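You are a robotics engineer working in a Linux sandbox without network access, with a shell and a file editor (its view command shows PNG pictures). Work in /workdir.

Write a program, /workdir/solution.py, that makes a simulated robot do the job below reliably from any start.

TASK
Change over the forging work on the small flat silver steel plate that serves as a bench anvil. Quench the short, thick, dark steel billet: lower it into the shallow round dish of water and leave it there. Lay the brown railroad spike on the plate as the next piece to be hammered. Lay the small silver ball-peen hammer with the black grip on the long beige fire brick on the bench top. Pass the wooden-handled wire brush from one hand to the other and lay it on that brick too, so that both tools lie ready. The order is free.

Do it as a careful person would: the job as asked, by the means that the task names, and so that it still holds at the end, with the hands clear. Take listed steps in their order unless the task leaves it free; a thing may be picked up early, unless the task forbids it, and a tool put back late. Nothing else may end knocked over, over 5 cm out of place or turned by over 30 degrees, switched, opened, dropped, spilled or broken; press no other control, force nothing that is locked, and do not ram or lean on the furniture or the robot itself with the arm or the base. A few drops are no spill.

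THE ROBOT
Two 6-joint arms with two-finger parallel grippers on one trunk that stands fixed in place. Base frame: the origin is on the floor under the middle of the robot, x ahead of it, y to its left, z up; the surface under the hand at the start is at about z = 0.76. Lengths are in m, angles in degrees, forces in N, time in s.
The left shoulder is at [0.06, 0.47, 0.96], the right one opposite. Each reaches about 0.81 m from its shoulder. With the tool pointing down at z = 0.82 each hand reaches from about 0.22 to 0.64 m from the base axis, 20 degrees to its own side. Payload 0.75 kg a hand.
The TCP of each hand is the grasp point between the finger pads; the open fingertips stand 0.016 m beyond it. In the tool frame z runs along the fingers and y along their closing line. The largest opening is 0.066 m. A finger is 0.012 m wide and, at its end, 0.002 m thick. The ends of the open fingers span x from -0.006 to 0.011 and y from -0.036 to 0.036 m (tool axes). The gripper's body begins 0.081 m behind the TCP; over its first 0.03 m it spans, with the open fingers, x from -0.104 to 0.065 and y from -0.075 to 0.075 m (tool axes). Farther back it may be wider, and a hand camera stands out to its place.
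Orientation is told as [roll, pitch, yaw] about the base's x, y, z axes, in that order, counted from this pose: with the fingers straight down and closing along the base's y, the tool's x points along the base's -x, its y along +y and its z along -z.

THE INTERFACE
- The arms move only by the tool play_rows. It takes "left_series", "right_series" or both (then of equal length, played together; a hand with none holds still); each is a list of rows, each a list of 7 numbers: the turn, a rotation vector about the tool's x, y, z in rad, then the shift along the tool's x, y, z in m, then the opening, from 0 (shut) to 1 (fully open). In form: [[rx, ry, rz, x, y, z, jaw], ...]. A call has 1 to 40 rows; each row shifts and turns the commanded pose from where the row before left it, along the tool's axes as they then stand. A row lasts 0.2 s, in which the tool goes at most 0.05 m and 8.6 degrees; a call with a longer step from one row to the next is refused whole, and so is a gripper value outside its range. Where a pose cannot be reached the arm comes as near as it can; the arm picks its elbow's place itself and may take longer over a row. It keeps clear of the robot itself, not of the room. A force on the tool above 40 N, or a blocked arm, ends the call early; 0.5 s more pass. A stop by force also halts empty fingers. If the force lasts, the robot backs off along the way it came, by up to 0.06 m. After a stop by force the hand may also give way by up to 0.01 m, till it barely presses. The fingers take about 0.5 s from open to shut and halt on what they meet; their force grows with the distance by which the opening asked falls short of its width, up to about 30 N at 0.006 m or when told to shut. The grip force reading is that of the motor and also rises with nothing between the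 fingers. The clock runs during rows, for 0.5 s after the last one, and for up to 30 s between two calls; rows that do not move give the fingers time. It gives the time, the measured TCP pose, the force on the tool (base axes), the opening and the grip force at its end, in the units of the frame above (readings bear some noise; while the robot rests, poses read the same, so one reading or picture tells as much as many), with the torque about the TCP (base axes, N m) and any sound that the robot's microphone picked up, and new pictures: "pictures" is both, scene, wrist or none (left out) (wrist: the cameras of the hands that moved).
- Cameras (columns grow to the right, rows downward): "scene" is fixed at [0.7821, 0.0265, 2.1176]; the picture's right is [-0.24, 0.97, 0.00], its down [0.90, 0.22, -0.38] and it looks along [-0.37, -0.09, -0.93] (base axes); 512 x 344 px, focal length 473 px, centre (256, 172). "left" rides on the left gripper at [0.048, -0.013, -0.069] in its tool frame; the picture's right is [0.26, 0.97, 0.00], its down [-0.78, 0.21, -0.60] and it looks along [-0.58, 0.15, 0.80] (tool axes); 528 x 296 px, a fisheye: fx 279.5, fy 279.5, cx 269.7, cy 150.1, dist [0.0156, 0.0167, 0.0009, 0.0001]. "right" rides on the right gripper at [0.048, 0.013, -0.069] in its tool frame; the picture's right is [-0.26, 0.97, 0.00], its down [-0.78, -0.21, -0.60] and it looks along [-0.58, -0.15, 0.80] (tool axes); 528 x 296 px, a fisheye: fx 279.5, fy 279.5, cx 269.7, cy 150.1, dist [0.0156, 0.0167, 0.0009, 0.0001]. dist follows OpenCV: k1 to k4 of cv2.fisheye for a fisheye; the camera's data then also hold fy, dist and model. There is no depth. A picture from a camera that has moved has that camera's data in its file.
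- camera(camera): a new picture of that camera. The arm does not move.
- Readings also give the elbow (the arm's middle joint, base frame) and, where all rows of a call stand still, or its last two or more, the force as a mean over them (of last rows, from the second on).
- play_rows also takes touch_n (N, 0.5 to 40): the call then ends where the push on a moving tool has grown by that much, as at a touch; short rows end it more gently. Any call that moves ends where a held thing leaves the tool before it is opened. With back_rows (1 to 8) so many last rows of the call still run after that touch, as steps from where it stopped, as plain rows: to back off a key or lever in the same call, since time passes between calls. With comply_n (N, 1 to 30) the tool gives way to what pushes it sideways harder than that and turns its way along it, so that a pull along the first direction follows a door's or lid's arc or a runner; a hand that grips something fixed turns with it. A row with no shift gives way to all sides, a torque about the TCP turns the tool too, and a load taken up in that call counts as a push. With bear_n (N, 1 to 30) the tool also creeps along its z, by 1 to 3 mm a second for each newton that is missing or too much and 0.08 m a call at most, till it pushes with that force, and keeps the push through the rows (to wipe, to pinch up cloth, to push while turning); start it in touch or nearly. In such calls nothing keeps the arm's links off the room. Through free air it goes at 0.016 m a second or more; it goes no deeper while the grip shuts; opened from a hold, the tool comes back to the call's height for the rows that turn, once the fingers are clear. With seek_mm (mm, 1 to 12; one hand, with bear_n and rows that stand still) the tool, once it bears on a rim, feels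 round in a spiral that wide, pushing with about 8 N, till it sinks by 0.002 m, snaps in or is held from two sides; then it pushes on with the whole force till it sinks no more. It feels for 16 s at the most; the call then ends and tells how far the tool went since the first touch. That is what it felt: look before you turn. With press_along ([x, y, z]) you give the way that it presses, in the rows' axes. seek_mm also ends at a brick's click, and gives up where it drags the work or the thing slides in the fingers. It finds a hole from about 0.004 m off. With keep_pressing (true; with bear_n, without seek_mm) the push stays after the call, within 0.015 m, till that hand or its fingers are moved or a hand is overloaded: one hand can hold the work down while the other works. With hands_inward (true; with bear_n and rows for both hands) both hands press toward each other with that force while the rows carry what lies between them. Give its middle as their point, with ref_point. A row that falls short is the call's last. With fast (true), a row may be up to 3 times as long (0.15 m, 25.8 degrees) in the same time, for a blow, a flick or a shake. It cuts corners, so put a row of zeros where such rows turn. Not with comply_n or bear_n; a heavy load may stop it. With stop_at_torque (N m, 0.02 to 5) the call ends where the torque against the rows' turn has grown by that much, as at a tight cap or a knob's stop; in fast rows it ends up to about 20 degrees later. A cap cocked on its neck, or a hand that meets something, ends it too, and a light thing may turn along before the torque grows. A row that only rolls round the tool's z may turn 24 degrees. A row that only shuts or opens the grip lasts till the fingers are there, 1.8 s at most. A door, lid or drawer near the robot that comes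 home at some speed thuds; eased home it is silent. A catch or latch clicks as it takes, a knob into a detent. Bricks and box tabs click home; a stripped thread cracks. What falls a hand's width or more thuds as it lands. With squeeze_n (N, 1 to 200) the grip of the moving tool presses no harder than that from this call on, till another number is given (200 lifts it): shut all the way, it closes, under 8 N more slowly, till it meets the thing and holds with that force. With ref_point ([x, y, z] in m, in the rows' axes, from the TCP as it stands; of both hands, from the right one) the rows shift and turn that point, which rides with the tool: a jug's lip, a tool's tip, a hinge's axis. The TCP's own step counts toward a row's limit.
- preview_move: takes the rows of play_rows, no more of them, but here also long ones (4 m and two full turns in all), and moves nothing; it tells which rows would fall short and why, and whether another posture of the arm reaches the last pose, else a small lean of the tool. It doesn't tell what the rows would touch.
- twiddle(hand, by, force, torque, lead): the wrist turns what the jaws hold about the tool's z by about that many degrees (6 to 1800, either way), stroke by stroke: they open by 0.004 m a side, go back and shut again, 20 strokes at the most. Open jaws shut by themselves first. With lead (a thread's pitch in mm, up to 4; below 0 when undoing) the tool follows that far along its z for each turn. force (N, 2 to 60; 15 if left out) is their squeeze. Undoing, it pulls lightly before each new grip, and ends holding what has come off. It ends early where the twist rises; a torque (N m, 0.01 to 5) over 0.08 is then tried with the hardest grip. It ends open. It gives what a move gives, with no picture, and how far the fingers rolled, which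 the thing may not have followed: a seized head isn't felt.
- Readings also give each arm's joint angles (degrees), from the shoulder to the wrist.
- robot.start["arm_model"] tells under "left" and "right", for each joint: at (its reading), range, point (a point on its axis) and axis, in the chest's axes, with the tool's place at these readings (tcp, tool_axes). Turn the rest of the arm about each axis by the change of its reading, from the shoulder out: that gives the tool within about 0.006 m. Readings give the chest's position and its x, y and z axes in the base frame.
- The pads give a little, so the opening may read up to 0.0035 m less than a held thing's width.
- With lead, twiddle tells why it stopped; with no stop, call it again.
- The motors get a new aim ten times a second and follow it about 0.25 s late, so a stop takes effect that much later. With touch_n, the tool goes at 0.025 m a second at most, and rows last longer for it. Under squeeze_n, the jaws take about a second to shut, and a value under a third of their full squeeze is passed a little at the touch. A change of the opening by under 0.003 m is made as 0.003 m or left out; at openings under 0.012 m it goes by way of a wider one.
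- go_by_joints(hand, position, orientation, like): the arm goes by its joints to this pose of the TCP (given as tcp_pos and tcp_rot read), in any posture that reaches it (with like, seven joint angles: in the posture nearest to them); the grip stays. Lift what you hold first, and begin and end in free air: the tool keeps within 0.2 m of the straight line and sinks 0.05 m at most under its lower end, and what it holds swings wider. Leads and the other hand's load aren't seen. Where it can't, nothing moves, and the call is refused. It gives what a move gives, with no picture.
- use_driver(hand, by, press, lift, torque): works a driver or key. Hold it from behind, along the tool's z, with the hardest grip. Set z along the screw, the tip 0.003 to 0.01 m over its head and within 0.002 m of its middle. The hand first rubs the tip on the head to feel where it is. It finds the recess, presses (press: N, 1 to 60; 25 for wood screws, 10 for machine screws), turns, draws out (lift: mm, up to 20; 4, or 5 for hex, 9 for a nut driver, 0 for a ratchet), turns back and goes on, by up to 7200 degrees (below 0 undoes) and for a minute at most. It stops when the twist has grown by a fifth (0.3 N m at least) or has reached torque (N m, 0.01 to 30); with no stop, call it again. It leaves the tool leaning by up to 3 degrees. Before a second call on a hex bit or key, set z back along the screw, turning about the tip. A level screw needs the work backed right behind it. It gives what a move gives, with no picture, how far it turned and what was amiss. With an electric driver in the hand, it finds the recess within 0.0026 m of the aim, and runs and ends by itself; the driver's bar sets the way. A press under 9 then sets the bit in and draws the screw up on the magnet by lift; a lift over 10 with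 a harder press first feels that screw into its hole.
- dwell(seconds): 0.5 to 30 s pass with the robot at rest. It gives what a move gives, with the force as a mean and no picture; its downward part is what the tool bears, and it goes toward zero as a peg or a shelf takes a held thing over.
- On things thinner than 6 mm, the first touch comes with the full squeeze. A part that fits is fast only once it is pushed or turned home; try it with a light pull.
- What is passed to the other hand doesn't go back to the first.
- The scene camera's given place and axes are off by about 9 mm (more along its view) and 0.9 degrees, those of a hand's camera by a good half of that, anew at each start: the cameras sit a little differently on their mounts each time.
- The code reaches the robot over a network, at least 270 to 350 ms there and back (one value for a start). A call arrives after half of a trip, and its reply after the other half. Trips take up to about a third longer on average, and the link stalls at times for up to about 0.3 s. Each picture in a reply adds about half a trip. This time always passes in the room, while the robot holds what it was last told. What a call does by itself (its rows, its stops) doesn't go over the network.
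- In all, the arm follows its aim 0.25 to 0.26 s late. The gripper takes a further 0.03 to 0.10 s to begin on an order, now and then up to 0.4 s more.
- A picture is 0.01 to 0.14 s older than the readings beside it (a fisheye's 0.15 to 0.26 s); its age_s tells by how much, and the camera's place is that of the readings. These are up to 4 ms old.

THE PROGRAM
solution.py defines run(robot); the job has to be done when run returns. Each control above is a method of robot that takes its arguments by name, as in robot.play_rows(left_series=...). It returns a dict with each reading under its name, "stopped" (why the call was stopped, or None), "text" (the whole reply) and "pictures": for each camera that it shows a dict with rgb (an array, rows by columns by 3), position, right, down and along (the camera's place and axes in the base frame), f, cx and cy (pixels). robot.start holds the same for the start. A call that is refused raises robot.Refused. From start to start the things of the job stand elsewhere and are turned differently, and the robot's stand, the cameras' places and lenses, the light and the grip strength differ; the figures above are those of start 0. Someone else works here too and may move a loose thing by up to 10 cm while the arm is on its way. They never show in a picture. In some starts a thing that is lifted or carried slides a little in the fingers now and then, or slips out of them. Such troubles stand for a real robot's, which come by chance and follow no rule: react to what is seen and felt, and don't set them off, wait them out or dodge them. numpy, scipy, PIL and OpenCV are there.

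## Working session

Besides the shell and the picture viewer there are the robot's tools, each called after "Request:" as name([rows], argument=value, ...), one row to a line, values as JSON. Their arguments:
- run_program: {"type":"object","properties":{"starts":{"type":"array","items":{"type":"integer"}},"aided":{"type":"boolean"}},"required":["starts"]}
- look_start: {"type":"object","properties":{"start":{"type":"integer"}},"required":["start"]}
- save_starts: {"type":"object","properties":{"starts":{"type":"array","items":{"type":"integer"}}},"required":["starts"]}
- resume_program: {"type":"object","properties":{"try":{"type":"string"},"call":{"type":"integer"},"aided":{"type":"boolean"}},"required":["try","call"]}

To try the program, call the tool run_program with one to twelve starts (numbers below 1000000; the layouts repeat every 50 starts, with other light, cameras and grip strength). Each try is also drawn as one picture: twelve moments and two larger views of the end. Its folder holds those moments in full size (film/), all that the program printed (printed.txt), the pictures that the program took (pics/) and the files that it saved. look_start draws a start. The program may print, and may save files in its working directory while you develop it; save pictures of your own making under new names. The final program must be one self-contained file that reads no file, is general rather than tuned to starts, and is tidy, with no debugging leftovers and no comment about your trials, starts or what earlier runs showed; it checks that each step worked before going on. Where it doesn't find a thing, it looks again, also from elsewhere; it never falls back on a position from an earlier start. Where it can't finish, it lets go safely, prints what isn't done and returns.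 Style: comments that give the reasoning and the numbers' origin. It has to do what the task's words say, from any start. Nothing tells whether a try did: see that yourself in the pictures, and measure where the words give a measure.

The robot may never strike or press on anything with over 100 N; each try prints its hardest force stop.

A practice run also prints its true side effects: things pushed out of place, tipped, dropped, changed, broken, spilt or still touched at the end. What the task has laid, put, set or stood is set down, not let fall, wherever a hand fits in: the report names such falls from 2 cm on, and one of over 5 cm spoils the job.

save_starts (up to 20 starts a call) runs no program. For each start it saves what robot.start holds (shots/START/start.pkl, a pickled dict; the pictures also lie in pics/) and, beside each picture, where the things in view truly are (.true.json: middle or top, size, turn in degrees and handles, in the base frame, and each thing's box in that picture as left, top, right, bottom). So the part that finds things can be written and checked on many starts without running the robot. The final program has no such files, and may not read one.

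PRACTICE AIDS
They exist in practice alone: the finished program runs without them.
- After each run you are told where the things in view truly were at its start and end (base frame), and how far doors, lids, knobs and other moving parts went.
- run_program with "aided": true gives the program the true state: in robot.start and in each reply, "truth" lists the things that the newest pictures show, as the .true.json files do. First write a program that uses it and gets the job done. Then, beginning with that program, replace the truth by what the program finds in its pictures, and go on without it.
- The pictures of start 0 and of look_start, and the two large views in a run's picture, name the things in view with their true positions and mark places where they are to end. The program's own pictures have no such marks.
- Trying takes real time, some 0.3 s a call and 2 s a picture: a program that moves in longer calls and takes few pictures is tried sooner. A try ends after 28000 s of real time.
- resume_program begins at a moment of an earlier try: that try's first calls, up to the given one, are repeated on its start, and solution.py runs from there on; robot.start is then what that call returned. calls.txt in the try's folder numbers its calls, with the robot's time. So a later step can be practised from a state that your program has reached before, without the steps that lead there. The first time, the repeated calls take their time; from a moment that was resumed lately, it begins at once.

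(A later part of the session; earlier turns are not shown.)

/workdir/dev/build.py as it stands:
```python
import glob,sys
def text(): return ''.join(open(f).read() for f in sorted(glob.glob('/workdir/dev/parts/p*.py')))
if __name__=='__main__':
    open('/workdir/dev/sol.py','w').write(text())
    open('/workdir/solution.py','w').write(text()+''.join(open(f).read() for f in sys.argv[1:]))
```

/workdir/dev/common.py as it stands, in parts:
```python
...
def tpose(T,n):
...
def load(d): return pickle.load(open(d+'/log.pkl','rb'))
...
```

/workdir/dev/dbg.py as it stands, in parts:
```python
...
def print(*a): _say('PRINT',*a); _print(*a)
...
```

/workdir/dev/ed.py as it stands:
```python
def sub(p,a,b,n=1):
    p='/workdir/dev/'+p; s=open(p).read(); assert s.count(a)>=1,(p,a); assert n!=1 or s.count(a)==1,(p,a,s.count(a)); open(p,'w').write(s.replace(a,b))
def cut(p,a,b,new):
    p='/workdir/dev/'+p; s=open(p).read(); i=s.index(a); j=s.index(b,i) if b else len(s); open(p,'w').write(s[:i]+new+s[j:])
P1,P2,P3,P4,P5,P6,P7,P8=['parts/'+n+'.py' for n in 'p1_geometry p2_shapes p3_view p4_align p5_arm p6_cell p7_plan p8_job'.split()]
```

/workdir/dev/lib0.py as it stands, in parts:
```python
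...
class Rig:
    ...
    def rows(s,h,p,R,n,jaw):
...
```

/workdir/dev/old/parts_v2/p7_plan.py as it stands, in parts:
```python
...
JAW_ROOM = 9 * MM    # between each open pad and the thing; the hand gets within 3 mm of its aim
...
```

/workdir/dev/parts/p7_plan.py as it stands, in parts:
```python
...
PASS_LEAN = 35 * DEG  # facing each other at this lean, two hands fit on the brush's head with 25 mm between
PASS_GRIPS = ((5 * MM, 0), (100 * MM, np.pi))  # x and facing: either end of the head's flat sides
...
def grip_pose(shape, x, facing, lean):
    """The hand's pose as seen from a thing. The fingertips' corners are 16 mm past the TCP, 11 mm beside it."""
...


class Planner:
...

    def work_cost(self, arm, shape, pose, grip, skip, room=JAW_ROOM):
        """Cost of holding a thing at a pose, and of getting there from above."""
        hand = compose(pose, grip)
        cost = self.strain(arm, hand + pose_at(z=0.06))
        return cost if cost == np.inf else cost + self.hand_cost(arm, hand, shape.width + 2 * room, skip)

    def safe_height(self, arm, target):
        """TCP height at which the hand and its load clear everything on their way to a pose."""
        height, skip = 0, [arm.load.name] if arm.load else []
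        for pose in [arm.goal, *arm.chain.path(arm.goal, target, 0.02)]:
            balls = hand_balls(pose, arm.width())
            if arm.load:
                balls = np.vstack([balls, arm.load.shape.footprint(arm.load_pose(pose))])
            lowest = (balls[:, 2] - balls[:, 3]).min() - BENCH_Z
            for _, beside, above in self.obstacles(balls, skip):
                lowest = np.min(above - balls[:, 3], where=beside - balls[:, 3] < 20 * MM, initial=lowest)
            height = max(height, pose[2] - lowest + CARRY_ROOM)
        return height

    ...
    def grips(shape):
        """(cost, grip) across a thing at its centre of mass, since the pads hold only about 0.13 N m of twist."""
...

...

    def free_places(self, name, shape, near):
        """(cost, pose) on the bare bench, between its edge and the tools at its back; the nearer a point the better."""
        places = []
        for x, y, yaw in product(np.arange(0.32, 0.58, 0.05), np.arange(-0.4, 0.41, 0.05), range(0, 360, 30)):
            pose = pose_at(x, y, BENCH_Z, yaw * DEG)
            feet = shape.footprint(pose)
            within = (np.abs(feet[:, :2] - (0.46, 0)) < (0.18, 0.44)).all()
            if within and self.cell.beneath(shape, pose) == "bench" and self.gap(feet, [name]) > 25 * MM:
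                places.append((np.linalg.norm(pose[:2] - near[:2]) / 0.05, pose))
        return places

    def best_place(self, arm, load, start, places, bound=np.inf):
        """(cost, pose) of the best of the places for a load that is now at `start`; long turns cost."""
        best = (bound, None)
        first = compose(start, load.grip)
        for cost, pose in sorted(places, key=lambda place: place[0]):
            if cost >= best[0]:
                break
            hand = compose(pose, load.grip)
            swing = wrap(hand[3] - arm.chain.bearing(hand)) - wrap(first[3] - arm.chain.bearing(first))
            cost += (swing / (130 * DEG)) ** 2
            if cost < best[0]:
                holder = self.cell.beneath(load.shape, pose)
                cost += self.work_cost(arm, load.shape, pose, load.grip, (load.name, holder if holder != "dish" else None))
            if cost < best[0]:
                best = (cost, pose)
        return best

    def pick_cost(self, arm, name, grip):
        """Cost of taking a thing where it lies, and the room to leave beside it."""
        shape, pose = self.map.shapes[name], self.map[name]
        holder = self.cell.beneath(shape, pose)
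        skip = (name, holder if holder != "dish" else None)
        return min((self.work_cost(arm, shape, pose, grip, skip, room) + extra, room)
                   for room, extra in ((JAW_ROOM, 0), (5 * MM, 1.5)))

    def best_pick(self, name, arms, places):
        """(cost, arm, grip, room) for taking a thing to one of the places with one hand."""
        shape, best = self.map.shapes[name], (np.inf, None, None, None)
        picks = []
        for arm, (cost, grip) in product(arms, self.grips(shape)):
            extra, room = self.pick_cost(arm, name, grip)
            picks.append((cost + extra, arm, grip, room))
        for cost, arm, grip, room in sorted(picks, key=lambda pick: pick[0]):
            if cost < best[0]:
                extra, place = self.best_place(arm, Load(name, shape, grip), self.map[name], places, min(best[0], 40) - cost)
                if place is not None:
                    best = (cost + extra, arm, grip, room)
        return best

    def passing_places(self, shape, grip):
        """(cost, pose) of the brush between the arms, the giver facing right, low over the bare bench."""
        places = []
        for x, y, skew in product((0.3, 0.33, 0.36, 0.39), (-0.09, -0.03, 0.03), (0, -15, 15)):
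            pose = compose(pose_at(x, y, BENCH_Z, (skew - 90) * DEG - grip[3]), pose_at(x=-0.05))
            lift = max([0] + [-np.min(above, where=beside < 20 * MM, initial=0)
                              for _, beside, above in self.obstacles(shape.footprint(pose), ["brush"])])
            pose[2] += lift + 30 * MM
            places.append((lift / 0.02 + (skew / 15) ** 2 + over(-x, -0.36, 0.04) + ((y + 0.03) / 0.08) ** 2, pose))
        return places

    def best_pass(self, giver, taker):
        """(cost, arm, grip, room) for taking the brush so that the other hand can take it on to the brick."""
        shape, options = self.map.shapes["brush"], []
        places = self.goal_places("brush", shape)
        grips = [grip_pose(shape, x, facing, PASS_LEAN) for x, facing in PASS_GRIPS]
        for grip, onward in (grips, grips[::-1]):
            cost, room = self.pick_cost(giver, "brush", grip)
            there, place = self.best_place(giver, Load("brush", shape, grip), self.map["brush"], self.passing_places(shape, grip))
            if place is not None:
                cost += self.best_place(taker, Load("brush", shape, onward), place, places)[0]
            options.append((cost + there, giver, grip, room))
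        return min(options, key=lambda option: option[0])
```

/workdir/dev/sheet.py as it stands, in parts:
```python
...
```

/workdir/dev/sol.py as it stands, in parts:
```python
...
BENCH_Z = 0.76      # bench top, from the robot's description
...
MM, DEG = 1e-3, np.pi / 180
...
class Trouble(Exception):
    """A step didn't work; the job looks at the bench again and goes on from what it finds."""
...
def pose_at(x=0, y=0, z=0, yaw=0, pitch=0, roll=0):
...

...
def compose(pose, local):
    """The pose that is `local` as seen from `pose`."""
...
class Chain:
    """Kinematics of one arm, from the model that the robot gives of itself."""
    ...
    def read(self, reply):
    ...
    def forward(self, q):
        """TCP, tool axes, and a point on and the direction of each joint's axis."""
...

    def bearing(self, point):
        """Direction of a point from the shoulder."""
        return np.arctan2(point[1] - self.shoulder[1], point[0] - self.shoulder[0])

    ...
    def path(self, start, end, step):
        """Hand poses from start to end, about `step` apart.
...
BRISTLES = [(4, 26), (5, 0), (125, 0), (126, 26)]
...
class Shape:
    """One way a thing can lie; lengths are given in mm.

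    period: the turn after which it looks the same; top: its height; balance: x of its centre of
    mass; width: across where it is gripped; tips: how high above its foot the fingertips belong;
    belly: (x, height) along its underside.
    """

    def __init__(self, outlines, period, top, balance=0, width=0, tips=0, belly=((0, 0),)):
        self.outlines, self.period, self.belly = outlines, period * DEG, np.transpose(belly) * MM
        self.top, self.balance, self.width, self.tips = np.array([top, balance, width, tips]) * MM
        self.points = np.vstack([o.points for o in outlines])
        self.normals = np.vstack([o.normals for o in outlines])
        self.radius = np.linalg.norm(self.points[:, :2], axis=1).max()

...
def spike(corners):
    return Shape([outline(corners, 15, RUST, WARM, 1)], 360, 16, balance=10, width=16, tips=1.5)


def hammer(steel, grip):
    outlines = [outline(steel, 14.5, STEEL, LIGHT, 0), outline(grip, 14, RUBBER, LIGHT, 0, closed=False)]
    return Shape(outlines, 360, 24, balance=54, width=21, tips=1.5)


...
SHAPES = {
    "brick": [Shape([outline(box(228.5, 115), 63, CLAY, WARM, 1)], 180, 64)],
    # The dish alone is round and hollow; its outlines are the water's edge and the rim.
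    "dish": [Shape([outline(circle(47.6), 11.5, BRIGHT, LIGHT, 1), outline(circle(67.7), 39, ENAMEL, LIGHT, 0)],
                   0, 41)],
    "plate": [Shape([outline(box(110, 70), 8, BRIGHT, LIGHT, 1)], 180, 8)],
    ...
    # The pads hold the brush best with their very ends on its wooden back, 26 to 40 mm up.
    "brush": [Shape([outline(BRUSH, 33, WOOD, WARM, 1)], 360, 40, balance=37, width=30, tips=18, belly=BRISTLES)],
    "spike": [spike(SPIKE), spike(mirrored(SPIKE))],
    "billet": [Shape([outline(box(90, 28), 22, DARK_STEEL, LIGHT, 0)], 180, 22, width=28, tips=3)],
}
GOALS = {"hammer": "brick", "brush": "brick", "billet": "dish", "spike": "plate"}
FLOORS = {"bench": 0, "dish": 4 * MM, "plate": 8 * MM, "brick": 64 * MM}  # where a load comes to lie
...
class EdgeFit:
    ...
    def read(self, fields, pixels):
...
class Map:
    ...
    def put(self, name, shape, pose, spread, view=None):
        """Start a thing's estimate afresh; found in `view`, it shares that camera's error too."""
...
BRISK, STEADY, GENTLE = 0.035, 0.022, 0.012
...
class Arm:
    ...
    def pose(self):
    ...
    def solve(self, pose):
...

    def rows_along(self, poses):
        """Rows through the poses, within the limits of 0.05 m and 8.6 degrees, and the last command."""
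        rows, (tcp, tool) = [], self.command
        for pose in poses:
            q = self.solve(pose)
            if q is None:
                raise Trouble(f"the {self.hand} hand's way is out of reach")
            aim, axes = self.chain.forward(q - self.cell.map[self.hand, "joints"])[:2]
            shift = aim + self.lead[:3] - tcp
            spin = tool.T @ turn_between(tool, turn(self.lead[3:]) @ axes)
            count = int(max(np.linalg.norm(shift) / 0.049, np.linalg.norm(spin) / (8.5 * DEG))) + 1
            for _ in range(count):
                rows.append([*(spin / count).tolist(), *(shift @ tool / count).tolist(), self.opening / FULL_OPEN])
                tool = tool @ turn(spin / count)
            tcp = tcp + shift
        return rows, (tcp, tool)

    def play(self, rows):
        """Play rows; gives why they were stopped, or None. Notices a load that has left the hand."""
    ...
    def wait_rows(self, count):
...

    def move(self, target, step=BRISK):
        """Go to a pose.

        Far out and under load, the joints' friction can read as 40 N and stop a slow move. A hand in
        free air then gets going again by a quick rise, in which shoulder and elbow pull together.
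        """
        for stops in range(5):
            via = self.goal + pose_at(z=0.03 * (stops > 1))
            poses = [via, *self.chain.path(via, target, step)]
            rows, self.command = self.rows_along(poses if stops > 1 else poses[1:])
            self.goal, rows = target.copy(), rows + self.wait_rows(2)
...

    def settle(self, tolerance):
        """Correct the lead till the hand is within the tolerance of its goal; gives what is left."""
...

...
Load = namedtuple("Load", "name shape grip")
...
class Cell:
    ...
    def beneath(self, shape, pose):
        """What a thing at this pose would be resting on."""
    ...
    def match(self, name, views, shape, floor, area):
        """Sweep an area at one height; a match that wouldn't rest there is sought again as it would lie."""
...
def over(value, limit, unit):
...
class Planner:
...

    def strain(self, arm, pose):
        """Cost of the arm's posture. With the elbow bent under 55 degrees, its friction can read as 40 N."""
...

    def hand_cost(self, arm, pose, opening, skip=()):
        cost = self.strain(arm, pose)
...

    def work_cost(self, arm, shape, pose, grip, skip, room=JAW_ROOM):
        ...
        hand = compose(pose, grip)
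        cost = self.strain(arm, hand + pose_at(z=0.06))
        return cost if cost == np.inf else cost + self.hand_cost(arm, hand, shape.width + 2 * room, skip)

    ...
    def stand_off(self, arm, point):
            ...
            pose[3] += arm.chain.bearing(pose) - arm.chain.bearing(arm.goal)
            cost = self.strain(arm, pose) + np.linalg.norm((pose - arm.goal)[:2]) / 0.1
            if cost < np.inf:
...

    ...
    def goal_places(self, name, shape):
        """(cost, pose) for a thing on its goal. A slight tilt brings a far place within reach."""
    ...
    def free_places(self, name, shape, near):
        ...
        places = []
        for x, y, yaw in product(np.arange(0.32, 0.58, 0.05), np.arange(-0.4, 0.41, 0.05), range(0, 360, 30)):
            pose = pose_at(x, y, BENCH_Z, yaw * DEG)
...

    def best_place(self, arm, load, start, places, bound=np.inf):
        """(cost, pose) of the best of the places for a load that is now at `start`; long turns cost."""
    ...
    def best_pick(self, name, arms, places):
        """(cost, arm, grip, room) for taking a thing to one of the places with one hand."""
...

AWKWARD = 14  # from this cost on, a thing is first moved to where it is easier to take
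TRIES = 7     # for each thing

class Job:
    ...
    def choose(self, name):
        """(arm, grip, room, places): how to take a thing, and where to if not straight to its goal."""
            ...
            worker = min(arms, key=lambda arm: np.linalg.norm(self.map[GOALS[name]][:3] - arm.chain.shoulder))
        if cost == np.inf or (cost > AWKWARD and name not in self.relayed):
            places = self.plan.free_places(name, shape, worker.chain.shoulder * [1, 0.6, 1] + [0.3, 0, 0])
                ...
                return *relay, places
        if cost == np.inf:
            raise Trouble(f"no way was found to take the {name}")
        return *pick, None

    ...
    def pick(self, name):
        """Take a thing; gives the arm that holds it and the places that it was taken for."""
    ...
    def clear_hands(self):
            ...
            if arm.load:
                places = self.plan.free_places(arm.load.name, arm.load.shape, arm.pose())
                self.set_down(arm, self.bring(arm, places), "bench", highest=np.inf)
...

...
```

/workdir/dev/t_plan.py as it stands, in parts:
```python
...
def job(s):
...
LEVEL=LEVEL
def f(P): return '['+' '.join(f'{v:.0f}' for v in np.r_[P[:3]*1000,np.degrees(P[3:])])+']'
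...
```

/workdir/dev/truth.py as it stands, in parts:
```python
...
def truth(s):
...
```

View /workdir/dev/a.png

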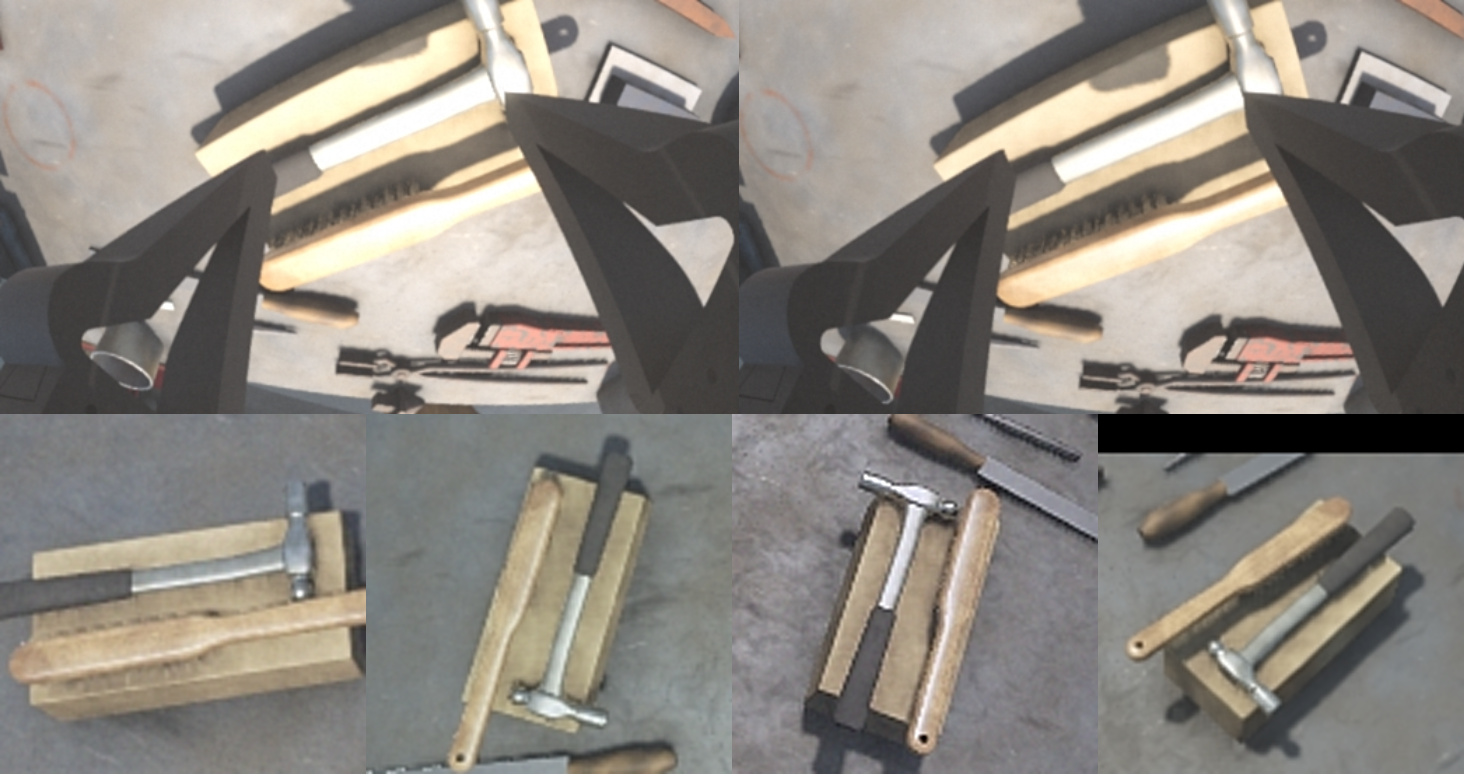

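```bash
cd /workdir/dev && cp -r parts old/parts_v4 && cat > edit1.py <<'E'
from ed import *
sub(P1,'''    def bearing(self, point):''','''    def moment(self, q, load):
        """How hard the arm and a load (kg) weigh on the shoulder; the arm's own masses are estimates."""
        tcp, _, points, _ = self.forward(q)
        radii = np.linalg.norm((np.vstack([points[[2, 4]], tcp]) - self.shoulder)[:, :2], axis=1)
        return 9.81 * radii @ (0.93, 0.87, 0.4 + load)

    def bearing(self, point):''')
sub(P2,'''    period: the turn after which it looks the same; top: its height; balance: x of its centre of
    mass; width: across where it is gripped; tips: how high above its foot the fingertips belong;
    belly: (x, height) along its underside.''','''    period: the turn after which it looks the same; top: its height; mass: in kg, from its size;
    balance: x of its centre of mass; width: across where it is gripped; tips: how high above its
    foot the fingertips belong; belly: (x, height) along its underside.''')
sub(P2,'''top, balance=0, width=0, tips=0, belly=((0, 0),)):
        self.outlines, self.period, self.belly = outlines, period * DEG, np.transpose(belly) * MM''','''top, mass=0, balance=0, width=0, tips=0, belly=((0, 0),)):
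        self.outlines, self.period, self.mass, self.belly = outlines, period * DEG, mass, np.transpose(belly) * MM''')
sub(P2,'360, 16, balance=10','360, 16, mass=0.31, balance=10')
sub(P2,'360, 24, balance=54','360, 24, mass=0.35, balance=54')
sub(P2,'''360, 40, balance=37, width=30, tips=18, belly=BRISTLES)],''','''360, 40, mass=0.1, balance=37, width=30, tips=18,
                    belly=BRISTLES)],''')
sub(P2,'180, 22, width=28','180, 22, mass=0.435, width=28')
sub(P5,'''    def rows_along(self, poses):
        """Rows through the poses, within the limits of 0.05 m and 8.6 degrees, and the last command."""''','''    def rows_along(self, poses, step):
        """Rows through the poses, within the limits of 0.05 m and 8.6 degrees, and the last command.

        A change of the lead is spread over rows too: as a jump it would read as a force.
        """''')
sub(P5,"np.linalg.norm(shift) / 0.049,","np.linalg.norm(shift) / (1.4 * step),")
cut(P5,'''    def move(self, target, step=BRISK):''','''    def settle(''','''    def move(self, target, step=BRISK):
        """Go to a pose. Far out, friction can read as 40 N and stop the arm; it then goes on from there."""
        for _ in range(4):
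            rows, self.command = self.rows_along(self.chain.path(self.goal, target, step), step)
            self.goal, rows = target.copy(), rows + self.wait_rows(2)
            if not any(self.play(rows[i:i + 40]) for i in range(0, len(rows), 40)):
                return
        raise Trouble(f"the {self.hand} hand is held up")

''')
cut(P7,'''    def strain(self, arm, pose):''','''    def hand_cost(''','''    def strain(self, arm, pose, load=0):
        """Cost of the arm's posture with a load in kg.

        With the elbow bent under 55 degrees, friction can read as 40 N; and from a moment of 12 N m on,
        the shoulder's motor no longer lifts the arm.
        """
        q = arm.solve(pose)
        if q is None or min(*(q - arm.chain.low), *(arm.chain.high - q)) < 10 * DEG or q[2] < 33 * DEG:
            return np.inf
        elbow, roll, moment = q[2] / DEG, abs(q[5]) / DEG, arm.chain.moment(q, load)
        return over(-elbow, -64, 11) + over(elbow, 145, 12) + over(roll, 110, 35) + over(moment, 10.9, 0.2)

''')
sub(P7,"cost = self.strain(arm, hand + pose_at(z=0.06))","cost = self.strain(arm, hand + pose_at(z=0.06), shape.mass)")
sub(P7,"cost = self.strain(arm, pose) + np.linalg.norm((pose - arm.goal)[:2]) / 0.1","cost = self.strain(arm, pose, arm.load.shape.mass) + np.linalg.norm((pose - arm.goal)[:2]) / 0.1")
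E
python3 edit1.py && cat > t_plan2.py <<'E'
from t_plan import *
for s in map(int,sys.argv[1:]):
    j=job(s); line=f'{s:2d} plate y {j.map["plate"][1]*1000:.0f}'; t0=time.time()
    for n in ('billet','spike'):
      sh=SHAPES[n][0]
      for k in range(3):
        c0=j.plan.best_pick(n,j.cell.arms,j.plan.goal_places(n,sh))[0]
        a,g,room,places=j.choose(n)
        c,p=j.plan.best_place(a,Load(n,sh,g),j.map[n],places or j.plan.goal_places(n,sh))
        M=[a.chain.moment(a.solve(compose(x,g)),sh.mass) for x in (j.map[n],p)]
        line+=f' | {n[0]} {c0:.1f} {a.hand[0]} l{np.degrees(g[4]):.0f} M {M[0]:.1f} {M[1]:.1f}'+(f' -> {f(p)}' if places else '')
        j.map.put(n,sh,pose_at(*p[:2],BENCH_Z+FLOORS['bench' if places else GOALS[n]],p[3]),LEVEL)
        if not places: break
        j.relayed.add(n)
    print(line,round(time.time()-t0),flush=True)
E
(python3 t_plan2.py $(seq 0 19) > /tmp/a.txt 2>&1 &  python3 t_plan2.py $(seq 20 39) > /tmp/b.txt 2>&1; wait); cat /tmp/a.txt /tmp/b.txt
```

```text
 0 plate y -80 | b inf r l35 M 10.3 11.3 -> [520 -100 760 240 0 0] | b inf r l35 M 11.1 11.1 -> [520 -100 760 240 0 0] | b inf r l35 M 11.1 11.1 -> [520 -100 760 240 0 0] | s 0.0 r l10 M 8.6 10.2 10
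 1 plate y 20 | b 2.7 l l35 M 11.2 9.7 | s 0.2 l l20 M 9.5 10.8 2
 2 plate y -30 | b 21.0 r l35 M 11.1 11.2 -> [520 -100 760 210 0 0] | b inf r l35 M 11.2 11.2 -> [520 -100 760 210 0 0] | b inf r l35 M 11.2 11.2 -> [520 -100 760 210 0 0] | s 0.0 r l10 M 9.7 11.0 7
 3 plate y 70 | b 0.0 l l10 M 11.1 9.2 | s 0.5 l l0 M 9.7 10.7 1
 4 plate y 120 | b 7.1 l l28 M 10.8 11.4 | s 0.9 l l20 M 11.1 10.2 4
 5 plate y 20 | b 2.8 l l35 M 11.2 10.2 | s 1.6 r l35 M 8.3 11.2 2
 6 plate y 70 | b 0.0 l l10 M 11.1 10.8 | s 0.3 l l0 M 8.8 10.7 1
 7 plate y 20 | b 2.8 l l35 M 11.2 11.1 | s 0.2 l l20 M 10.1 10.9 2
 8 plate y 20 | b 2.8 l l35 M 11.2 8.2 | s 1.2 r l35 M 9.5 11.0 2
 9 plate y 70 | b 0.0 l l10 M 11.1 8.9 | s 5.9 l l10 M 9.8 10.5 1
10 plate y 20 | b 3.6 l l35 M 11.2 11.1 | s 0.2 l l20 M 10.3 10.9 2
11 plate y 70 | b 0.0 l l10 M 11.1 10.3 | s 0.0 l l10 M 8.9 10.5 1
12 plate y 70 | b 0.2 l l20 M 10.8 11.0 | s 0.0 l l10 M 9.8 10.5 1
13 plate y -30 | b 21.0 r l35 M 11.1 8.9 -> [420 -150 760 210 0 0] | b inf r l10 M 9.8 9.8 -> [420 -150 760 210 0 0] | b inf r l10 M 9.8 9.8 -> [420 -150 760 210 0 0] | s 0.0 r l10 M 9.4 11.0 10
14 plate y 20 | b 11.2 l l35 M 11.2 11.5 | s 0.2 l l20 M 10.3 10.9 3
15 plate y -80 | b inf r l10 M 10.9 8.6 -> [370 -200 760 300 0 0] | b inf r l10 M 8.6 8.6 -> [370 -200 760 300 0 0] | b inf r l10 M 8.6 8.6 -> [370 -200 760 300 0 0] | s 0.7 r l10 M 9.5 10.3 20
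16 plate y -80 | b inf r l10 M 10.9 11.0 -> [320 -0 760 270 0 0] | b 0.0 l l10 M 11.0 10.1 | s 0.2 r l10 M 7.3 10.3 4
17 plate y -30 | b 21.0 r l35 M 11.1 11.2 -> [320 50 760 270 0 0] | b 0.3 l l20 M 9.8 11.1 | s 0.4 r l20 M 7.5 10.8 4
18 plate y 20 | b 2.8 l l35 M 11.2 10.0 | s 0.2 l l20 M 9.3 10.8 2
19 plate y -30 | b 36.0 r l35 M 11.1 9.1 -> [320 -50 760 240 0 0] | b 26.1 l l35 M 11.7 11.6 | s 0.7 r l20 M 8.0 10.8 7
20 plate y 20 | b 2.8 l l35 M 11.2 8.3 | s 0.3 l l20 M 10.3 10.9 2
21 plate y 20 | b 2.8 l l35 M 11.2 7.3 | s 0.2 l l20 M 10.9 10.9 2
22 plate y -30 | b 20.9 r l28 M 11.2 9.1 -> [420 -150 760 210 0 0] | b inf r l20 M 9.4 9.4 -> [420 -150 760 210 0 0] | b inf r l20 M 9.4 9.4 -> [420 -150 760 210 0 0] | s 0.0 r l10 M 9.7 11.0 9
23 plate y -80 | b inf r l35 M 11.2 7.9 -> [320 -150 760 270 0 0] | b inf r l10 M 8.4 8.4 -> [320 -150 760 270 0 0] | b inf r l10 M 8.4 8.4 -> [320 -150 760 270 0 0] | s 0.0 r l10 M 9.3 11.0 15
24 plate y 70 | b 0.0 l l10 M 11.1 7.7 | s 0.3 l l10 M 10.5 10.5 2
25 plate y -30 | b 20.9 r l35 M 11.1 11.2 -> [320 50 760 270 0 0] | b 0.0 l l10 M 10.1 9.1 | s 0.2 r l20 M 8.5 10.8 4
26 plate y -30 | b 21.3 r l35 M 11.1 9.4 -> [320 -50 760 270 0 0] | b 2.9 l l28 M 11.3 10.1 | s 0.6 r l20 M 7.8 10.8 5
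27 plate y 20 | b 20.3 l l35 M 11.9 7.1 -> [370 300 760 270 0 0] | b 0.0 l l10 M 7.3 9.8 | s 2.6 l l35 M 10.4 11.1 4
28 plate y 20 | b 2.8 l l35 M 11.2 9.0 | s 0.2 l l20 M 11.1 10.9 2
29 plate y -30 | b 21.0 r l35 M 11.1 10.3 -> [320 -0 760 270 0 0] | b 0.0 l l10 M 11.0 10.1 | s 0.5 r l10 M 8.7 11.0 3
30 plate y -80 | b 32.8 r l10 M 10.9 7.4 -> [420 -400 760 150 0 0] | b 30.1 r l35 M 7.0 12.0 | s 0.0 r l10 M 8.6 10.2 11
31 plate y -30 | b 20.9 r l35 M 11.1 11.2 -> [520 -100 760 210 0 0] | b inf r l35 M 11.2 11.2 -> [520 -100 760 210 0 0] | b inf r l35 M 11.2 11.2 -> [520 -100 760 210 0 0] | s 0.0 r l10 M 9.2 11.0 8
32 plate y 70 | b 0.0 l l10 M 11.1 8.7 | s 0.0 l l10 M 9.6 10.4 1
33 plate y 20 | b 2.8 l l35 M 11.2 10.5 | s 0.2 l l20 M 10.0 10.8 2
34 plate y -30 | b 20.9 r l35 M 11.1 8.9 -> [420 -150 760 210 0 0] | b inf r l10 M 9.8 9.8 -> [420 -150 760 210 0 0] | b inf r l10 M 9.8 9.8 -> [420 -150 760 210 0 0] | s 0.0 r l10 M 8.3 11.0 10
35 plate y 70 | b 0.0 l l10 M 11.1 9.0 | s 0.0 l l10 M 10.3 10.4 1
36 plate y 70 | b 0.0 l l10 M 11.1 7.9 | s 0.2 l l10 M 9.8 10.5 1
37 plate y -80 | b inf r l28 M 11.3 7.9 -> [320 -150 760 270 0 0] | b inf r l10 M 8.4 8.4 -> [320 -150 760 270 0 0] | b inf r l10 M 8.4 8.4 -> [320 -150 760 270 0 0] | s 0.1 r l10 M 9.3 11.0 14
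38 plate y 70 | b 0.0 l l10 M 11.1 7.2 | s 0.0 l l10 M 9.2 10.5 1
39 plate y -30 | b 21.0 r l28 M 11.2 7.3 -> [420 -350 760 240 0 0] | b inf r l10 M 7.7 7.7 -> [420 -350 760 240 0 0] | b inf r l10 M 7.7 7.7 -> [420 -350 760 240 0 0] | s 0.0 r l10 M 8.3 11.0 12
```

```bash
cd /workdir/dev && cat > t_a.py <<'E'
from common import *
import re,os
for s in range(40):
    T=truth(s); p=tpose(T,'plate'); d=tpose(T,'dish'); r=lambda P:[round(float(np.hypot(P[0]-.06,P[1]-y)),2) for y in (.47,-.47)]
    if min(r(d))>.54 or min(r(p))>.56: print(s,'plate',np.round(p[:2]*1000),r(p),'dish',np.round(d[:2]*1000),r(d))
for d in sorted(glob.glob('../runs/01[23]_*')):
    L=load(d)
    for l in open(d+'/trace.txt'):
        m=re.match(r'\s*(\d+) t\d+ > set_down (\w+) .* (dish|plate)',l)
        if m:
            i=int(m[1]); ch=Chain(L[0][1],m[2]); q=ch.read(L[i+3][1]); M=ch.moment(q,.435 if m[3]=='dish' else .31)
            if M>10.9: print(os.path.basename(d),m[2],m[3],np.degrees(q[1:3]),round(M,1))
E
python3 t_a.py
```

```text
1 plate [420.  20.] [0.58, 0.61] dish [478. 206.] [0.49, 0.79]
2 plate [420. -30.] [0.62, 0.57] dish [425. 220.] [0.44, 0.78]
4 plate [470. 120.] [0.54, 0.72] dish [618. 215.] [0.61, 0.88]
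5 plate [420.  20.] [0.58, 0.61] dish [528. 265.] [0.51, 0.87]
7 plate [420.  20.] [0.58, 0.61] dish [552. 187.] [0.57, 0.82]
8 plate [420.  20.] [0.58, 0.61] dish [413. 230.] [0.43, 0.78]
10 plate [420.  20.] [0.58, 0.61] dish [570. 174.] [0.59, 0.82]
12 plate [420.  70.] [0.54, 0.65] dish [568. 270.] [0.55, 0.9]
13 plate [420. -30.] [0.62, 0.57] dish [498. 130.] [0.55, 0.74]
14 plate [420.  20.] [0.58, 0.61] dish [542.  74.] [0.62, 0.73]
15 plate [420. -80.] [0.66, 0.53] dish [474.  71.] [0.57, 0.68]
17 plate [420. -30.] [0.62, 0.57] dish [515. 140.] [0.56, 0.76]
18 plate [420.  20.] [0.58, 0.61] dish [465. 171.] [0.5, 0.76]
19 plate [420. -30.] [0.62, 0.57] dish [590. 129.] [0.63, 0.8]
20 plate [420.  20.] [0.58, 0.61] dish [397. 219.] [0.42, 0.77]
21 plate [420.  20.] [0.58, 0.61] dish [390. 285.] [0.38, 0.82]
22 plate [420. -30.] [0.62, 0.57] dish [516. 134.] [0.57, 0.76]
23 plate [470. -80.] [0.69, 0.57] dish [582.  94.] [0.64, 0.77]
25 plate [420. -30.] [0.62, 0.57] dish [421. 201.] [0.45, 0.76]
26 plate [420. -30.] [0.62, 0.57] dish [456. 129.] [0.52, 0.72]
27 plate [470.  20.] [0.61, 0.64] dish [485. 272.] [0.47, 0.86]
28 plate [420.  20.] [0.58, 0.61] dish [450. 233.] [0.46, 0.8]
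29 plate [420. -30.] [0.62, 0.57] dish [496. 233.] [0.5, 0.83]
31 plate [420. -30.] [0.62, 0.57] dish [415. 141.] [0.48, 0.71]
33 plate [420.  20.] [0.58, 0.61] dish [511. 202.] [0.52, 0.81]
34 plate [420. -30.] [0.62, 0.57] dish [509. 232.] [0.51, 0.83]
37 plate [470. -80.] [0.69, 0.57] dish [573. 156.] [0.6, 0.81]
39 plate [420. -30.] [0.62, 0.57] dish [494. 227.] [0.5, 0.82]
012_start1 left plate [49.8 61.9] 11.1
012_start12 left dish [43.3 74.5] 11.1
012_start15 right dish [58.6 52.5] 13.1
012_start2 right plate [49.  64.6] 11.0
012_start23 left dish [55.8 51.9] 12.7
012_start4 left dish [52.  60.6] 12.2
012_start5 right plate [53.1 60.3] 11.5
012_start7 left dish [49.3 63.3] 11.7
012_start7 left plate [51.6 58. ] 11.2
013_start50 right dish [55.2 57.8] 12.8
013_start52 right plate [49.7 64.9] 11.0
013_start60 left dish [46.5 71.1] 11.6
013_start67 left dish [44.5 80.6] 11.2
013_start67 right plate [50.2 63.2] 11.1
013_start70 left plate [47.2 71.5] 10.9
013_start75 right plate [51.2 62. ] 11.1
013_start80 right plate [53.2 57.9] 11.0
013_start87 left dish [48.3 65.8] 11.9
013_start87 right plate [53.5 57.1] 11.2
```

```bash
cd /workdir/dev && cat > edit2.py <<'E'
from ed import *
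cut(P7,'''    def work_cost(''','''    def safe_height(''','''    def work_cost(self, arm, load, pose, effort, room=JAW_ROOM):
        """Cost of holding a load at a pose, and of the way above it; `effort` is the share of its weight that counts."""
        hand, holder = compose(pose, load.grip), self.cell.beneath(load.shape, pose)
        cost = self.strain(arm, hand + pose_at(z=0.06), effort * load.shape.mass)
        skip = [load.name] if holder == "dish" else [load.name, holder]
        return cost if cost == np.inf else cost + self.hand_cost(arm, hand, load.shape.width + 2 * room, skip)

''')
sub(P7,'''                holder = self.cell.beneath(load.shape, pose)
                cost += self.work_cost(arm, load.shape, pose, load.grip, (load.name, holder if holder != "dish" else None))
''','''                cost += self.work_cost(arm, load, pose, 0.7)  # on the way down, friction helps to bear it
''')
cut(P7,'''    def pick_cost(''','''    def best_pick(''','''    def pick_cost(self, arm, load):
        """Cost of taking a thing where it lies, and the room to leave beside it."""
        return min((self.work_cost(arm, load, self.map[load.name], 1, room) + extra, room)
                   for room, extra in ((JAW_ROOM, 0), (5 * MM, 1.5)))

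''')
cut(P7,'''        shape, best = self.map.shapes[name], (np.inf, None, None, None)''','''    def passing_places(''','''        shape, picks, best = self.map.shapes[name], [], (np.inf, None, None, None)
        for arm, (cost, grip) in product(arms, self.grips(shape)):
            load = Load(name, shape, grip)
            extra, room = self.pick_cost(arm, load)
            picks.append((cost + extra, arm, load, room))
        for cost, arm, load, room in sorted(picks, key=lambda pick: pick[0]):
            extra, place = self.best_place(arm, load, self.map[name], places, min(best[0], 60) - cost)
            if place is not None:
                best = (cost + extra, arm, load.grip, room)
        return best

''')
cut(P7,'''        grips = [grip_pose(shape, x, facing, PASS_LEAN) for x, facing in PASS_GRIPS]''','''        return min(options, key=lambda option: option[0])
''' ,'''        loads = [Load("brush", shape, grip_pose(shape, x, facing, PASS_LEAN)) for x, facing in PASS_GRIPS]
        for load, onward in (loads, loads[::-1]):
            cost, room = self.pick_cost(giver, load)
            there, place = self.best_place(giver, load, self.map["brush"], self.passing_places(shape, load.grip))
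            if place is not None:
                cost += self.best_place(taker, onward, place, places)[0]
            options.append((cost + there, giver, load.grip, room))
''')
sub(P7,'''    def free_places(self, name, shape, near):
        """(cost, pose) on the bare bench, between its edge and the tools at its back; the nearer a point the better."""''','''    def free_places(self, name, shape, near, within=0):
        """(cost, pose) on the bare bench, between its edge and the tools at its back, best close to a point."""''')
sub(P7,'''            within = (np.abs(feet[:, :2] - (0.46, 0)) < (0.18, 0.44)).all()
            if within and''','''            inside = (np.abs(feet[:, :2] - (0.46, 0)) < (0.18, 0.44)).all()
            if inside and''')
sub(P7,"places.append((np.linalg.norm(pose[:2] - near[:2]) / 0.05, pose))","places.append((over(np.linalg.norm(pose[:2] - near[:2]), within, 0.05), pose))")
sub(P8,'''AWKWARD = 14  # from this cost on, a thing is first moved to where it is easier to take
TRIES = 7     # for each thing''','''DETOUR = 9  # cost of first moving a thing to where it is easier to take
TRIES = 7   # for each thing''')
cut(P8,'''        if cost == np.inf or (cost > AWKWARD''','''        if cost == np.inf:
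            raise''','''        if cost == np.inf or (cost > DETOUR and name not in self.relayed):
            handy = worker.chain.shoulder * [1, 0.6, 1] + [0.3, 0, 0]
            places = self.plan.free_places(name, shape, handy, within=0.18)
            detour, *relay = self.plan.best_pick(name, arms, places)
            if detour + DETOUR < cost:
                return *relay, places
''')
E
python3 edit2.py && python3 - <<'E'
s=open('t_plan2.py').read()
s=s.replace("    for n in ('billet','spike'):","""    for n in ('hammer','brush'): j.map.put(n,SHAPES[n][0],compose(j.map['brick'],pose_at(0,.025 if n=='brush' else -.025,.064)),LEVEL)
    for n in ('billet','spike'):""")
open('t_plan2.py','w').write(s)
E
grep -n "min(options, key=lambda option: option\[0\])" parts/p7_plan.py; (python3 t_plan2.py $(seq 0 19) > /tmp/a.txt 2>&1 &  sleep 1; python3 t_plan2.py $(seq 20 39) > /tmp/b.txt 2>&1; wait); cat /tmp/a.txt /tmp/b.txt | grep -v "^.. plate y [0-9]* | b [0-2]\.. l l[0-9]* M [0-9. ]*| s 0"
```

```text
96:        cost, pose = min(options, key=lambda option: option[0])
211:        return min(options, key=lambda option: option[0])
 0 plate y -80 | b 15.5 r l20 M 10.6 11.9 -> [320 50 760 300 0 0] | b 2.8 l l10 M 10.0 10.4 | s 0.0 r l10 M 8.6 10.2 6
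 2 plate y -30 | b 21.0 l l35 M 11.9 8.4 | s 0.0 r l10 M 9.7 11.0 4
13 plate y -30 | b 21.0 r l35 M 11.1 11.9 -> [320 100 760 240 0 0] | b 0.0 l l10 M 9.4 11.5 | s 0.0 r l10 M 9.4 11.0 4
14 plate y 20 | b 3.5 l l35 M 11.2 11.8 | s 0.2 l l20 M 10.3 10.9 2
15 plate y -80 | b 22.0 r l35 M 10.3 11.9 -> [320 100 760 240 0 0] | b 0.2 l l20 M 9.3 11.6 | s 0.0 r l10 M 9.5 10.3 5
16 plate y -80 | b inf r l35 M 10.3 11.9 -> [320 100 760 240 0 0] | b 0.0 l l10 M 9.4 10.4 | s 0.2 r l10 M 7.3 10.3 4
17 plate y -30 | b 21.0 r l35 M 11.1 11.9 -> [320 100 760 240 0 0] | b 0.0 l l10 M 9.4 11.6 | s 0.4 r l10 M 7.9 11.1 3
19 plate y -30 | b 25.0 r l35 M 11.1 11.9 -> [320 100 760 240 0 0] | b 3.2 l l20 M 9.3 12.0 | s 0.7 r l20 M 8.0 10.8 6
22 plate y -30 | b 20.8 r l35 M 11.1 11.9 -> [320 100 760 240 0 0] | b 0.1 l l10 M 9.4 11.7 | s 0.0 r l10 M 9.7 11.0 4
23 plate y -80 | b inf r l35 M 11.2 11.9 -> [320 100 760 240 0 0] | b 5.3 l l28 M 9.3 12.1 | s 0.0 r l10 M 9.3 11.0 6
25 plate y -30 | b 20.9 r l35 M 11.1 11.9 -> [320 100 760 240 0 0] | b 0.0 l l10 M 9.4 9.3 | s 0.2 r l10 M 8.8 11.1 4
26 plate y -30 | b 21.3 r l35 M 11.1 11.9 -> [320 100 760 240 0 0] | b 0.0 l l10 M 9.4 11.0 | s 0.6 r l10 M 8.0 11.1 3
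27 plate y 20 | b 20.3 l l35 M 11.9 9.1 | s 0.5 l l28 M 10.5 11.4 3
29 plate y -30 | b 21.0 r l35 M 11.1 11.9 -> [320 100 760 240 0 0] | b 0.0 l l10 M 9.4 10.3 | s 0.5 r l10 M 8.7 11.0 3
30 plate y -80 | b 13.2 r l28 M 10.6 12.3 | s 0.1 r l0 M 9.0 10.5 6
31 plate y -30 | b 20.9 l l35 M 11.9 9.3 | s 0.0 r l10 M 9.2 11.0 4
34 plate y -30 | b 20.9 r l35 M 11.1 11.9 -> [320 100 760 240 0 0] | b 0.0 l l10 M 9.4 10.6 | s 0.0 r l10 M 8.3 11.0 4
37 plate y -80 | b inf r l28 M 11.4 11.8 -> [370 50 760 240 0 0] | b 0.7 l l20 M 10.8 11.9 | s 0.1 r l10 M 9.3 11.0 4
39 plate y -30 | b 21.0 r l28 M 11.3 11.5 -> [320 50 760 270 0 0] | b 0.0 l l10 M 10.1 10.1 | s 0.0 r l10 M 8.3 11.0 4
```

```bash
cd /workdir/dev && cat > edit3.py <<'E'
from ed import *
sub(P7,'''    def free_places(self, name, shape, near, within=0):
        """(cost, pose) on the bare bench, between its edge and the tools at its back, best close to a point."""''','''    def free_places(self, name, shape, near, arm):
        """(cost, pose) on the bare bench in front of the tools at its back: near a point, in an arm's easy reach."""''')
sub(P7,'''                places.append((over(np.linalg.norm(pose[:2] - near[:2]), within, 0.05), pose))''','''                distance, reach = np.linalg.norm(pose[:2] - [near[:2], arm.chain.shoulder[:2]], axis=1)
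                places.append((distance / 0.1 + over(reach, 0.5, 0.04), pose))''')
sub(P8,'''            handy = worker.chain.shoulder * [1, 0.6, 1] + [0.3, 0, 0]
            places = self.plan.free_places(name, shape, handy, within=0.18)
''','''            places = self.plan.free_places(name, shape, worker.chain.shoulder * [1, 0.6, 1] + [0.3, 0, 0], worker)
''')
sub(P8,"arm.load.shape, arm.pose())","arm.load.shape, arm.pose(), arm)")
E
python3 edit3.py && sed -i 's/f'"'"' -> {f(p)}'"'"'/f'"'"' -> {f(p)} {j.plan.best_pick(n,j.cell.arms,places)[0]:.1f}'"'"'/' t_plan2.py; (python3 t_plan2.py 0 2 13 15 16 17 19 22 > /tmp/a.txt 2>&1 &  sleep 1; python3 t_plan2.py 23 25 26 27 29 30 31 34 37 39 > /tmp/b.txt 2>&1; wait); cat /tmp/a.txt /tmp/b.txt; python3 - <<'E'
from common import *
for s in (2,31): print(s,[(n,np.round(tpose(truth(s),n)[[0,1,3]]*[1000,1000,57.3]).tolist()) for n in ('spike','dish')])
E
```

```text
 0 plate y -80 | b 15.5 r l35 M 10.3 12.5 | s 0.0 r l10 M 8.6 10.2 5
 2 plate y -30 | b 21.0 l l35 M 11.9 8.4 | s 0.0 r l10 M 9.7 11.0 4
13 plate y -30 | b 21.0 r l35 M 11.1 11.9 -> [320 100 760 240 0 0] 2.8 | b 0.0 l l10 M 9.4 11.5 | s 0.0 r l10 M 9.4 11.0 4
15 plate y -80 | b 22.0 r l35 M 10.3 11.9 -> [320 100 760 240 0 0] 2.9 | b 0.2 l l20 M 9.3 11.6 | s 0.0 r l10 M 9.5 10.3 6
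16 plate y -80 | b inf r l20 M 10.6 11.6 -> [320 50 760 270 0 0] 2.5 | b 0.0 l l10 M 10.1 10.1 | s 0.2 r l10 M 7.3 10.3 4
17 plate y -30 | b 21.0 r l35 M 11.1 11.9 -> [320 100 760 240 0 0] 2.8 | b 0.0 l l10 M 9.4 11.6 | s 0.4 r l10 M 7.9 11.1 4
19 plate y -30 | b 25.0 r l35 M 11.1 11.9 -> [320 100 760 240 0 0] 2.8 | b 3.2 l l20 M 9.3 12.0 | s 0.7 r l20 M 8.0 10.8 6
22 plate y -30 | b 20.8 r l35 M 11.1 11.9 -> [320 100 760 240 0 0] 2.9 | b 0.1 l l10 M 9.4 11.7 | s 0.0 r l10 M 9.7 11.0 4
23 plate y -80 | b inf r l35 M 11.2 11.9 -> [320 100 760 240 0 0] 3.0 | b 5.3 l l28 M 9.3 12.1 | s 0.0 r l10 M 9.3 11.0 7
25 plate y -30 | b 20.9 r l35 M 11.1 11.9 -> [320 100 760 240 0 0] 2.8 | b 0.0 l l10 M 9.4 9.3 | s 0.2 r l10 M 8.8 11.1 4
26 plate y -30 | b 21.3 r l35 M 11.1 11.9 -> [320 100 760 240 0 0] 2.8 | b 0.0 l l10 M 9.4 11.0 | s 0.6 r l10 M 8.0 11.1 4
27 plate y 20 | b 20.3 l l35 M 11.9 9.1 | s 0.5 l l28 M 10.5 11.4 3
29 plate y -30 | b 21.0 r l35 M 11.1 11.9 -> [320 100 760 240 0 0] 2.8 | b 0.0 l l10 M 9.4 10.3 | s 0.5 r l10 M 8.7 11.0 4
30 plate y -80 | b 13.2 r l28 M 10.6 12.3 | s 0.1 r l0 M 9.0 10.5 6
31 plate y -30 | b 20.9 l l35 M 11.9 9.3 | s 0.0 r l10 M 9.2 11.0 4
34 plate y -30 | b 20.9 r l35 M 11.1 11.9 -> [320 100 760 240 0 0] 2.8 | b 0.0 l l10 M 9.4 10.6 | s 0.0 r l10 M 8.3 11.0 4
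37 plate y -80 | b inf r l28 M 11.4 11.5 -> [320 50 760 270 0 0] 7.2 | b 0.5 l l20 M 9.8 11.9 | s 0.1 r l10 M 9.3 11.0 4
39 plate y -30 | b 21.0 r l28 M 11.3 11.5 -> [320 50 760 270 0 0] 5.7 | b 0.0 l l10 M 10.1 10.1 | s 0.0 r l10 M 8.3 11.0 4
2 [('spike', [328.0, -31.0, -93.0]), ('dish', [425.0, 220.0, 7.0])]
31 [('spike', [316.0, -60.0, -78.0]), ('dish', [415.0, 141.0, 59.0])]
```

```bash
cd /workdir/dev && cat > edit4.py <<'E'
from ed import *
sub(P7,"np.arange(0.32, 0.58, 0.05), np.arange(-0.4, 0.41, 0.05)","np.arange(0.28, 0.58, 0.04), np.arange(-0.4, 0.41, 0.04)")
sub(P7,"(np.abs(feet[:, :2] - (0.46, 0)) < (0.18, 0.44)).all()","(np.abs(feet[:, :2] - (0.44, 0)) < (0.2, 0.44)).all()")
sub(P8,"DETOUR = 9 ","DETOUR = 7 ")
E
python3 edit4.py; (python3 t_plan2.py 0 2 13 15 16 17 19 22 > /tmp/a.txt 2>&1 &  sleep 1; python3 t_plan2.py 23 25 26 27 29 30 31 34 37 39 > /tmp/b.txt 2>&1; wait); cat /tmp/a.txt /tmp/b.txt
```

```text
 0 plate y -80 | b 15.5 r l20 M 10.6 11.8 -> [280 80 760 270 0 0] 2.4 | b 0.0 l l10 M 9.1 10.4 | s 0.0 r l10 M 8.6 10.2 6
 2 plate y -30 | b 21.0 r l35 M 11.1 11.3 -> [280 80 760 270 0 0] 3.0 | b 0.0 l l10 M 9.1 9.0 | s 0.0 r l10 M 9.7 11.0 4
13 plate y -30 | b 21.0 r l35 M 11.1 11.3 -> [280 80 760 270 0 0] 3.0 | b 0.0 l l10 M 9.1 11.4 | s 0.0 r l10 M 9.4 11.0 5
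15 plate y -80 | b 22.0 r l20 M 10.6 11.7 -> [280 80 760 240 0 0] 2.5 | b 0.2 l l10 M 9.3 11.8 | s 0.0 r l10 M 9.5 10.3 7
16 plate y -80 | b inf r l20 M 10.6 11.8 -> [280 80 760 270 0 0] 2.4 | b 0.0 l l10 M 9.1 10.1 | s 0.2 r l10 M 7.3 10.3 5
17 plate y -30 | b 21.0 r l35 M 11.1 11.7 -> [320 80 760 270 0 0] 2.9 | b 0.0 l l10 M 9.6 11.6 | s 0.4 r l10 M 7.9 11.1 4
19 plate y -30 | b 25.0 r l35 M 11.1 11.7 -> [320 80 760 270 0 0] 2.9 | b 3.0 l l20 M 9.2 12.0 | s 0.7 r l20 M 8.0 10.8 6
22 plate y -30 | b 20.8 r l35 M 11.1 11.3 -> [280 80 760 270 0 0] 3.0 | b 0.0 l l10 M 9.1 11.6 | s 0.0 r l10 M 9.7 11.0 5
23 plate y -80 | b inf r l35 M 11.2 11.7 -> [320 80 760 270 0 0] 3.0 | b 5.2 l l28 M 9.1 12.1 | s 0.0 r l10 M 9.3 11.0 6
25 plate y -30 | b 20.9 r l35 M 11.1 11.7 -> [320 80 760 270 0 0] 2.9 | b 0.0 l l10 M 9.6 9.1 | s 0.2 r l10 M 8.8 11.1 4
26 plate y -30 | b 21.3 r l35 M 11.1 11.7 -> [320 80 760 270 0 0] 2.9 | b 0.0 l l10 M 9.6 10.7 | s 0.6 r l10 M 8.0 11.1 5
27 plate y 20 | b 20.3 l l35 M 11.9 9.1 | s 0.5 l l28 M 10.5 11.4 3
29 plate y -30 | b 21.0 r l35 M 11.1 11.7 -> [320 80 760 270 0 0] 2.9 | b 0.0 l l10 M 9.6 10.1 | s 0.5 r l10 M 8.7 11.0 4
30 plate y -80 | b 13.2 r l10 M 10.9 11.5 -> [280 40 760 300 0 0] 2.6 | b 0.0 l l10 M 9.8 10.4 | s 0.1 r l0 M 9.0 10.5 5
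31 plate y -30 | b 20.9 r l35 M 11.1 11.2 -> [280 80 760 240 0 0] 3.1 | b 0.0 l l10 M 9.3 10.1 | s 0.0 r l10 M 9.2 11.0 5
34 plate y -30 | b 20.9 r l35 M 11.1 11.7 -> [320 80 760 270 0 0] 2.9 | b 0.0 l l10 M 9.6 10.4 | s 0.0 r l10 M 8.3 11.0 5
37 plate y -80 | b inf r l28 M 11.4 11.7 -> [280 80 760 270 0 0] 7.0 | b 0.5 l l20 M 8.8 11.9 | s 0.1 r l10 M 9.3 11.0 5
39 plate y -30 | b 21.0 r l28 M 11.3 11.7 -> [280 80 760 270 0 0] 5.5 | b 0.0 l l10 M 9.1 10.1 | s 0.0 r l10 M 8.3 11.0 5
```

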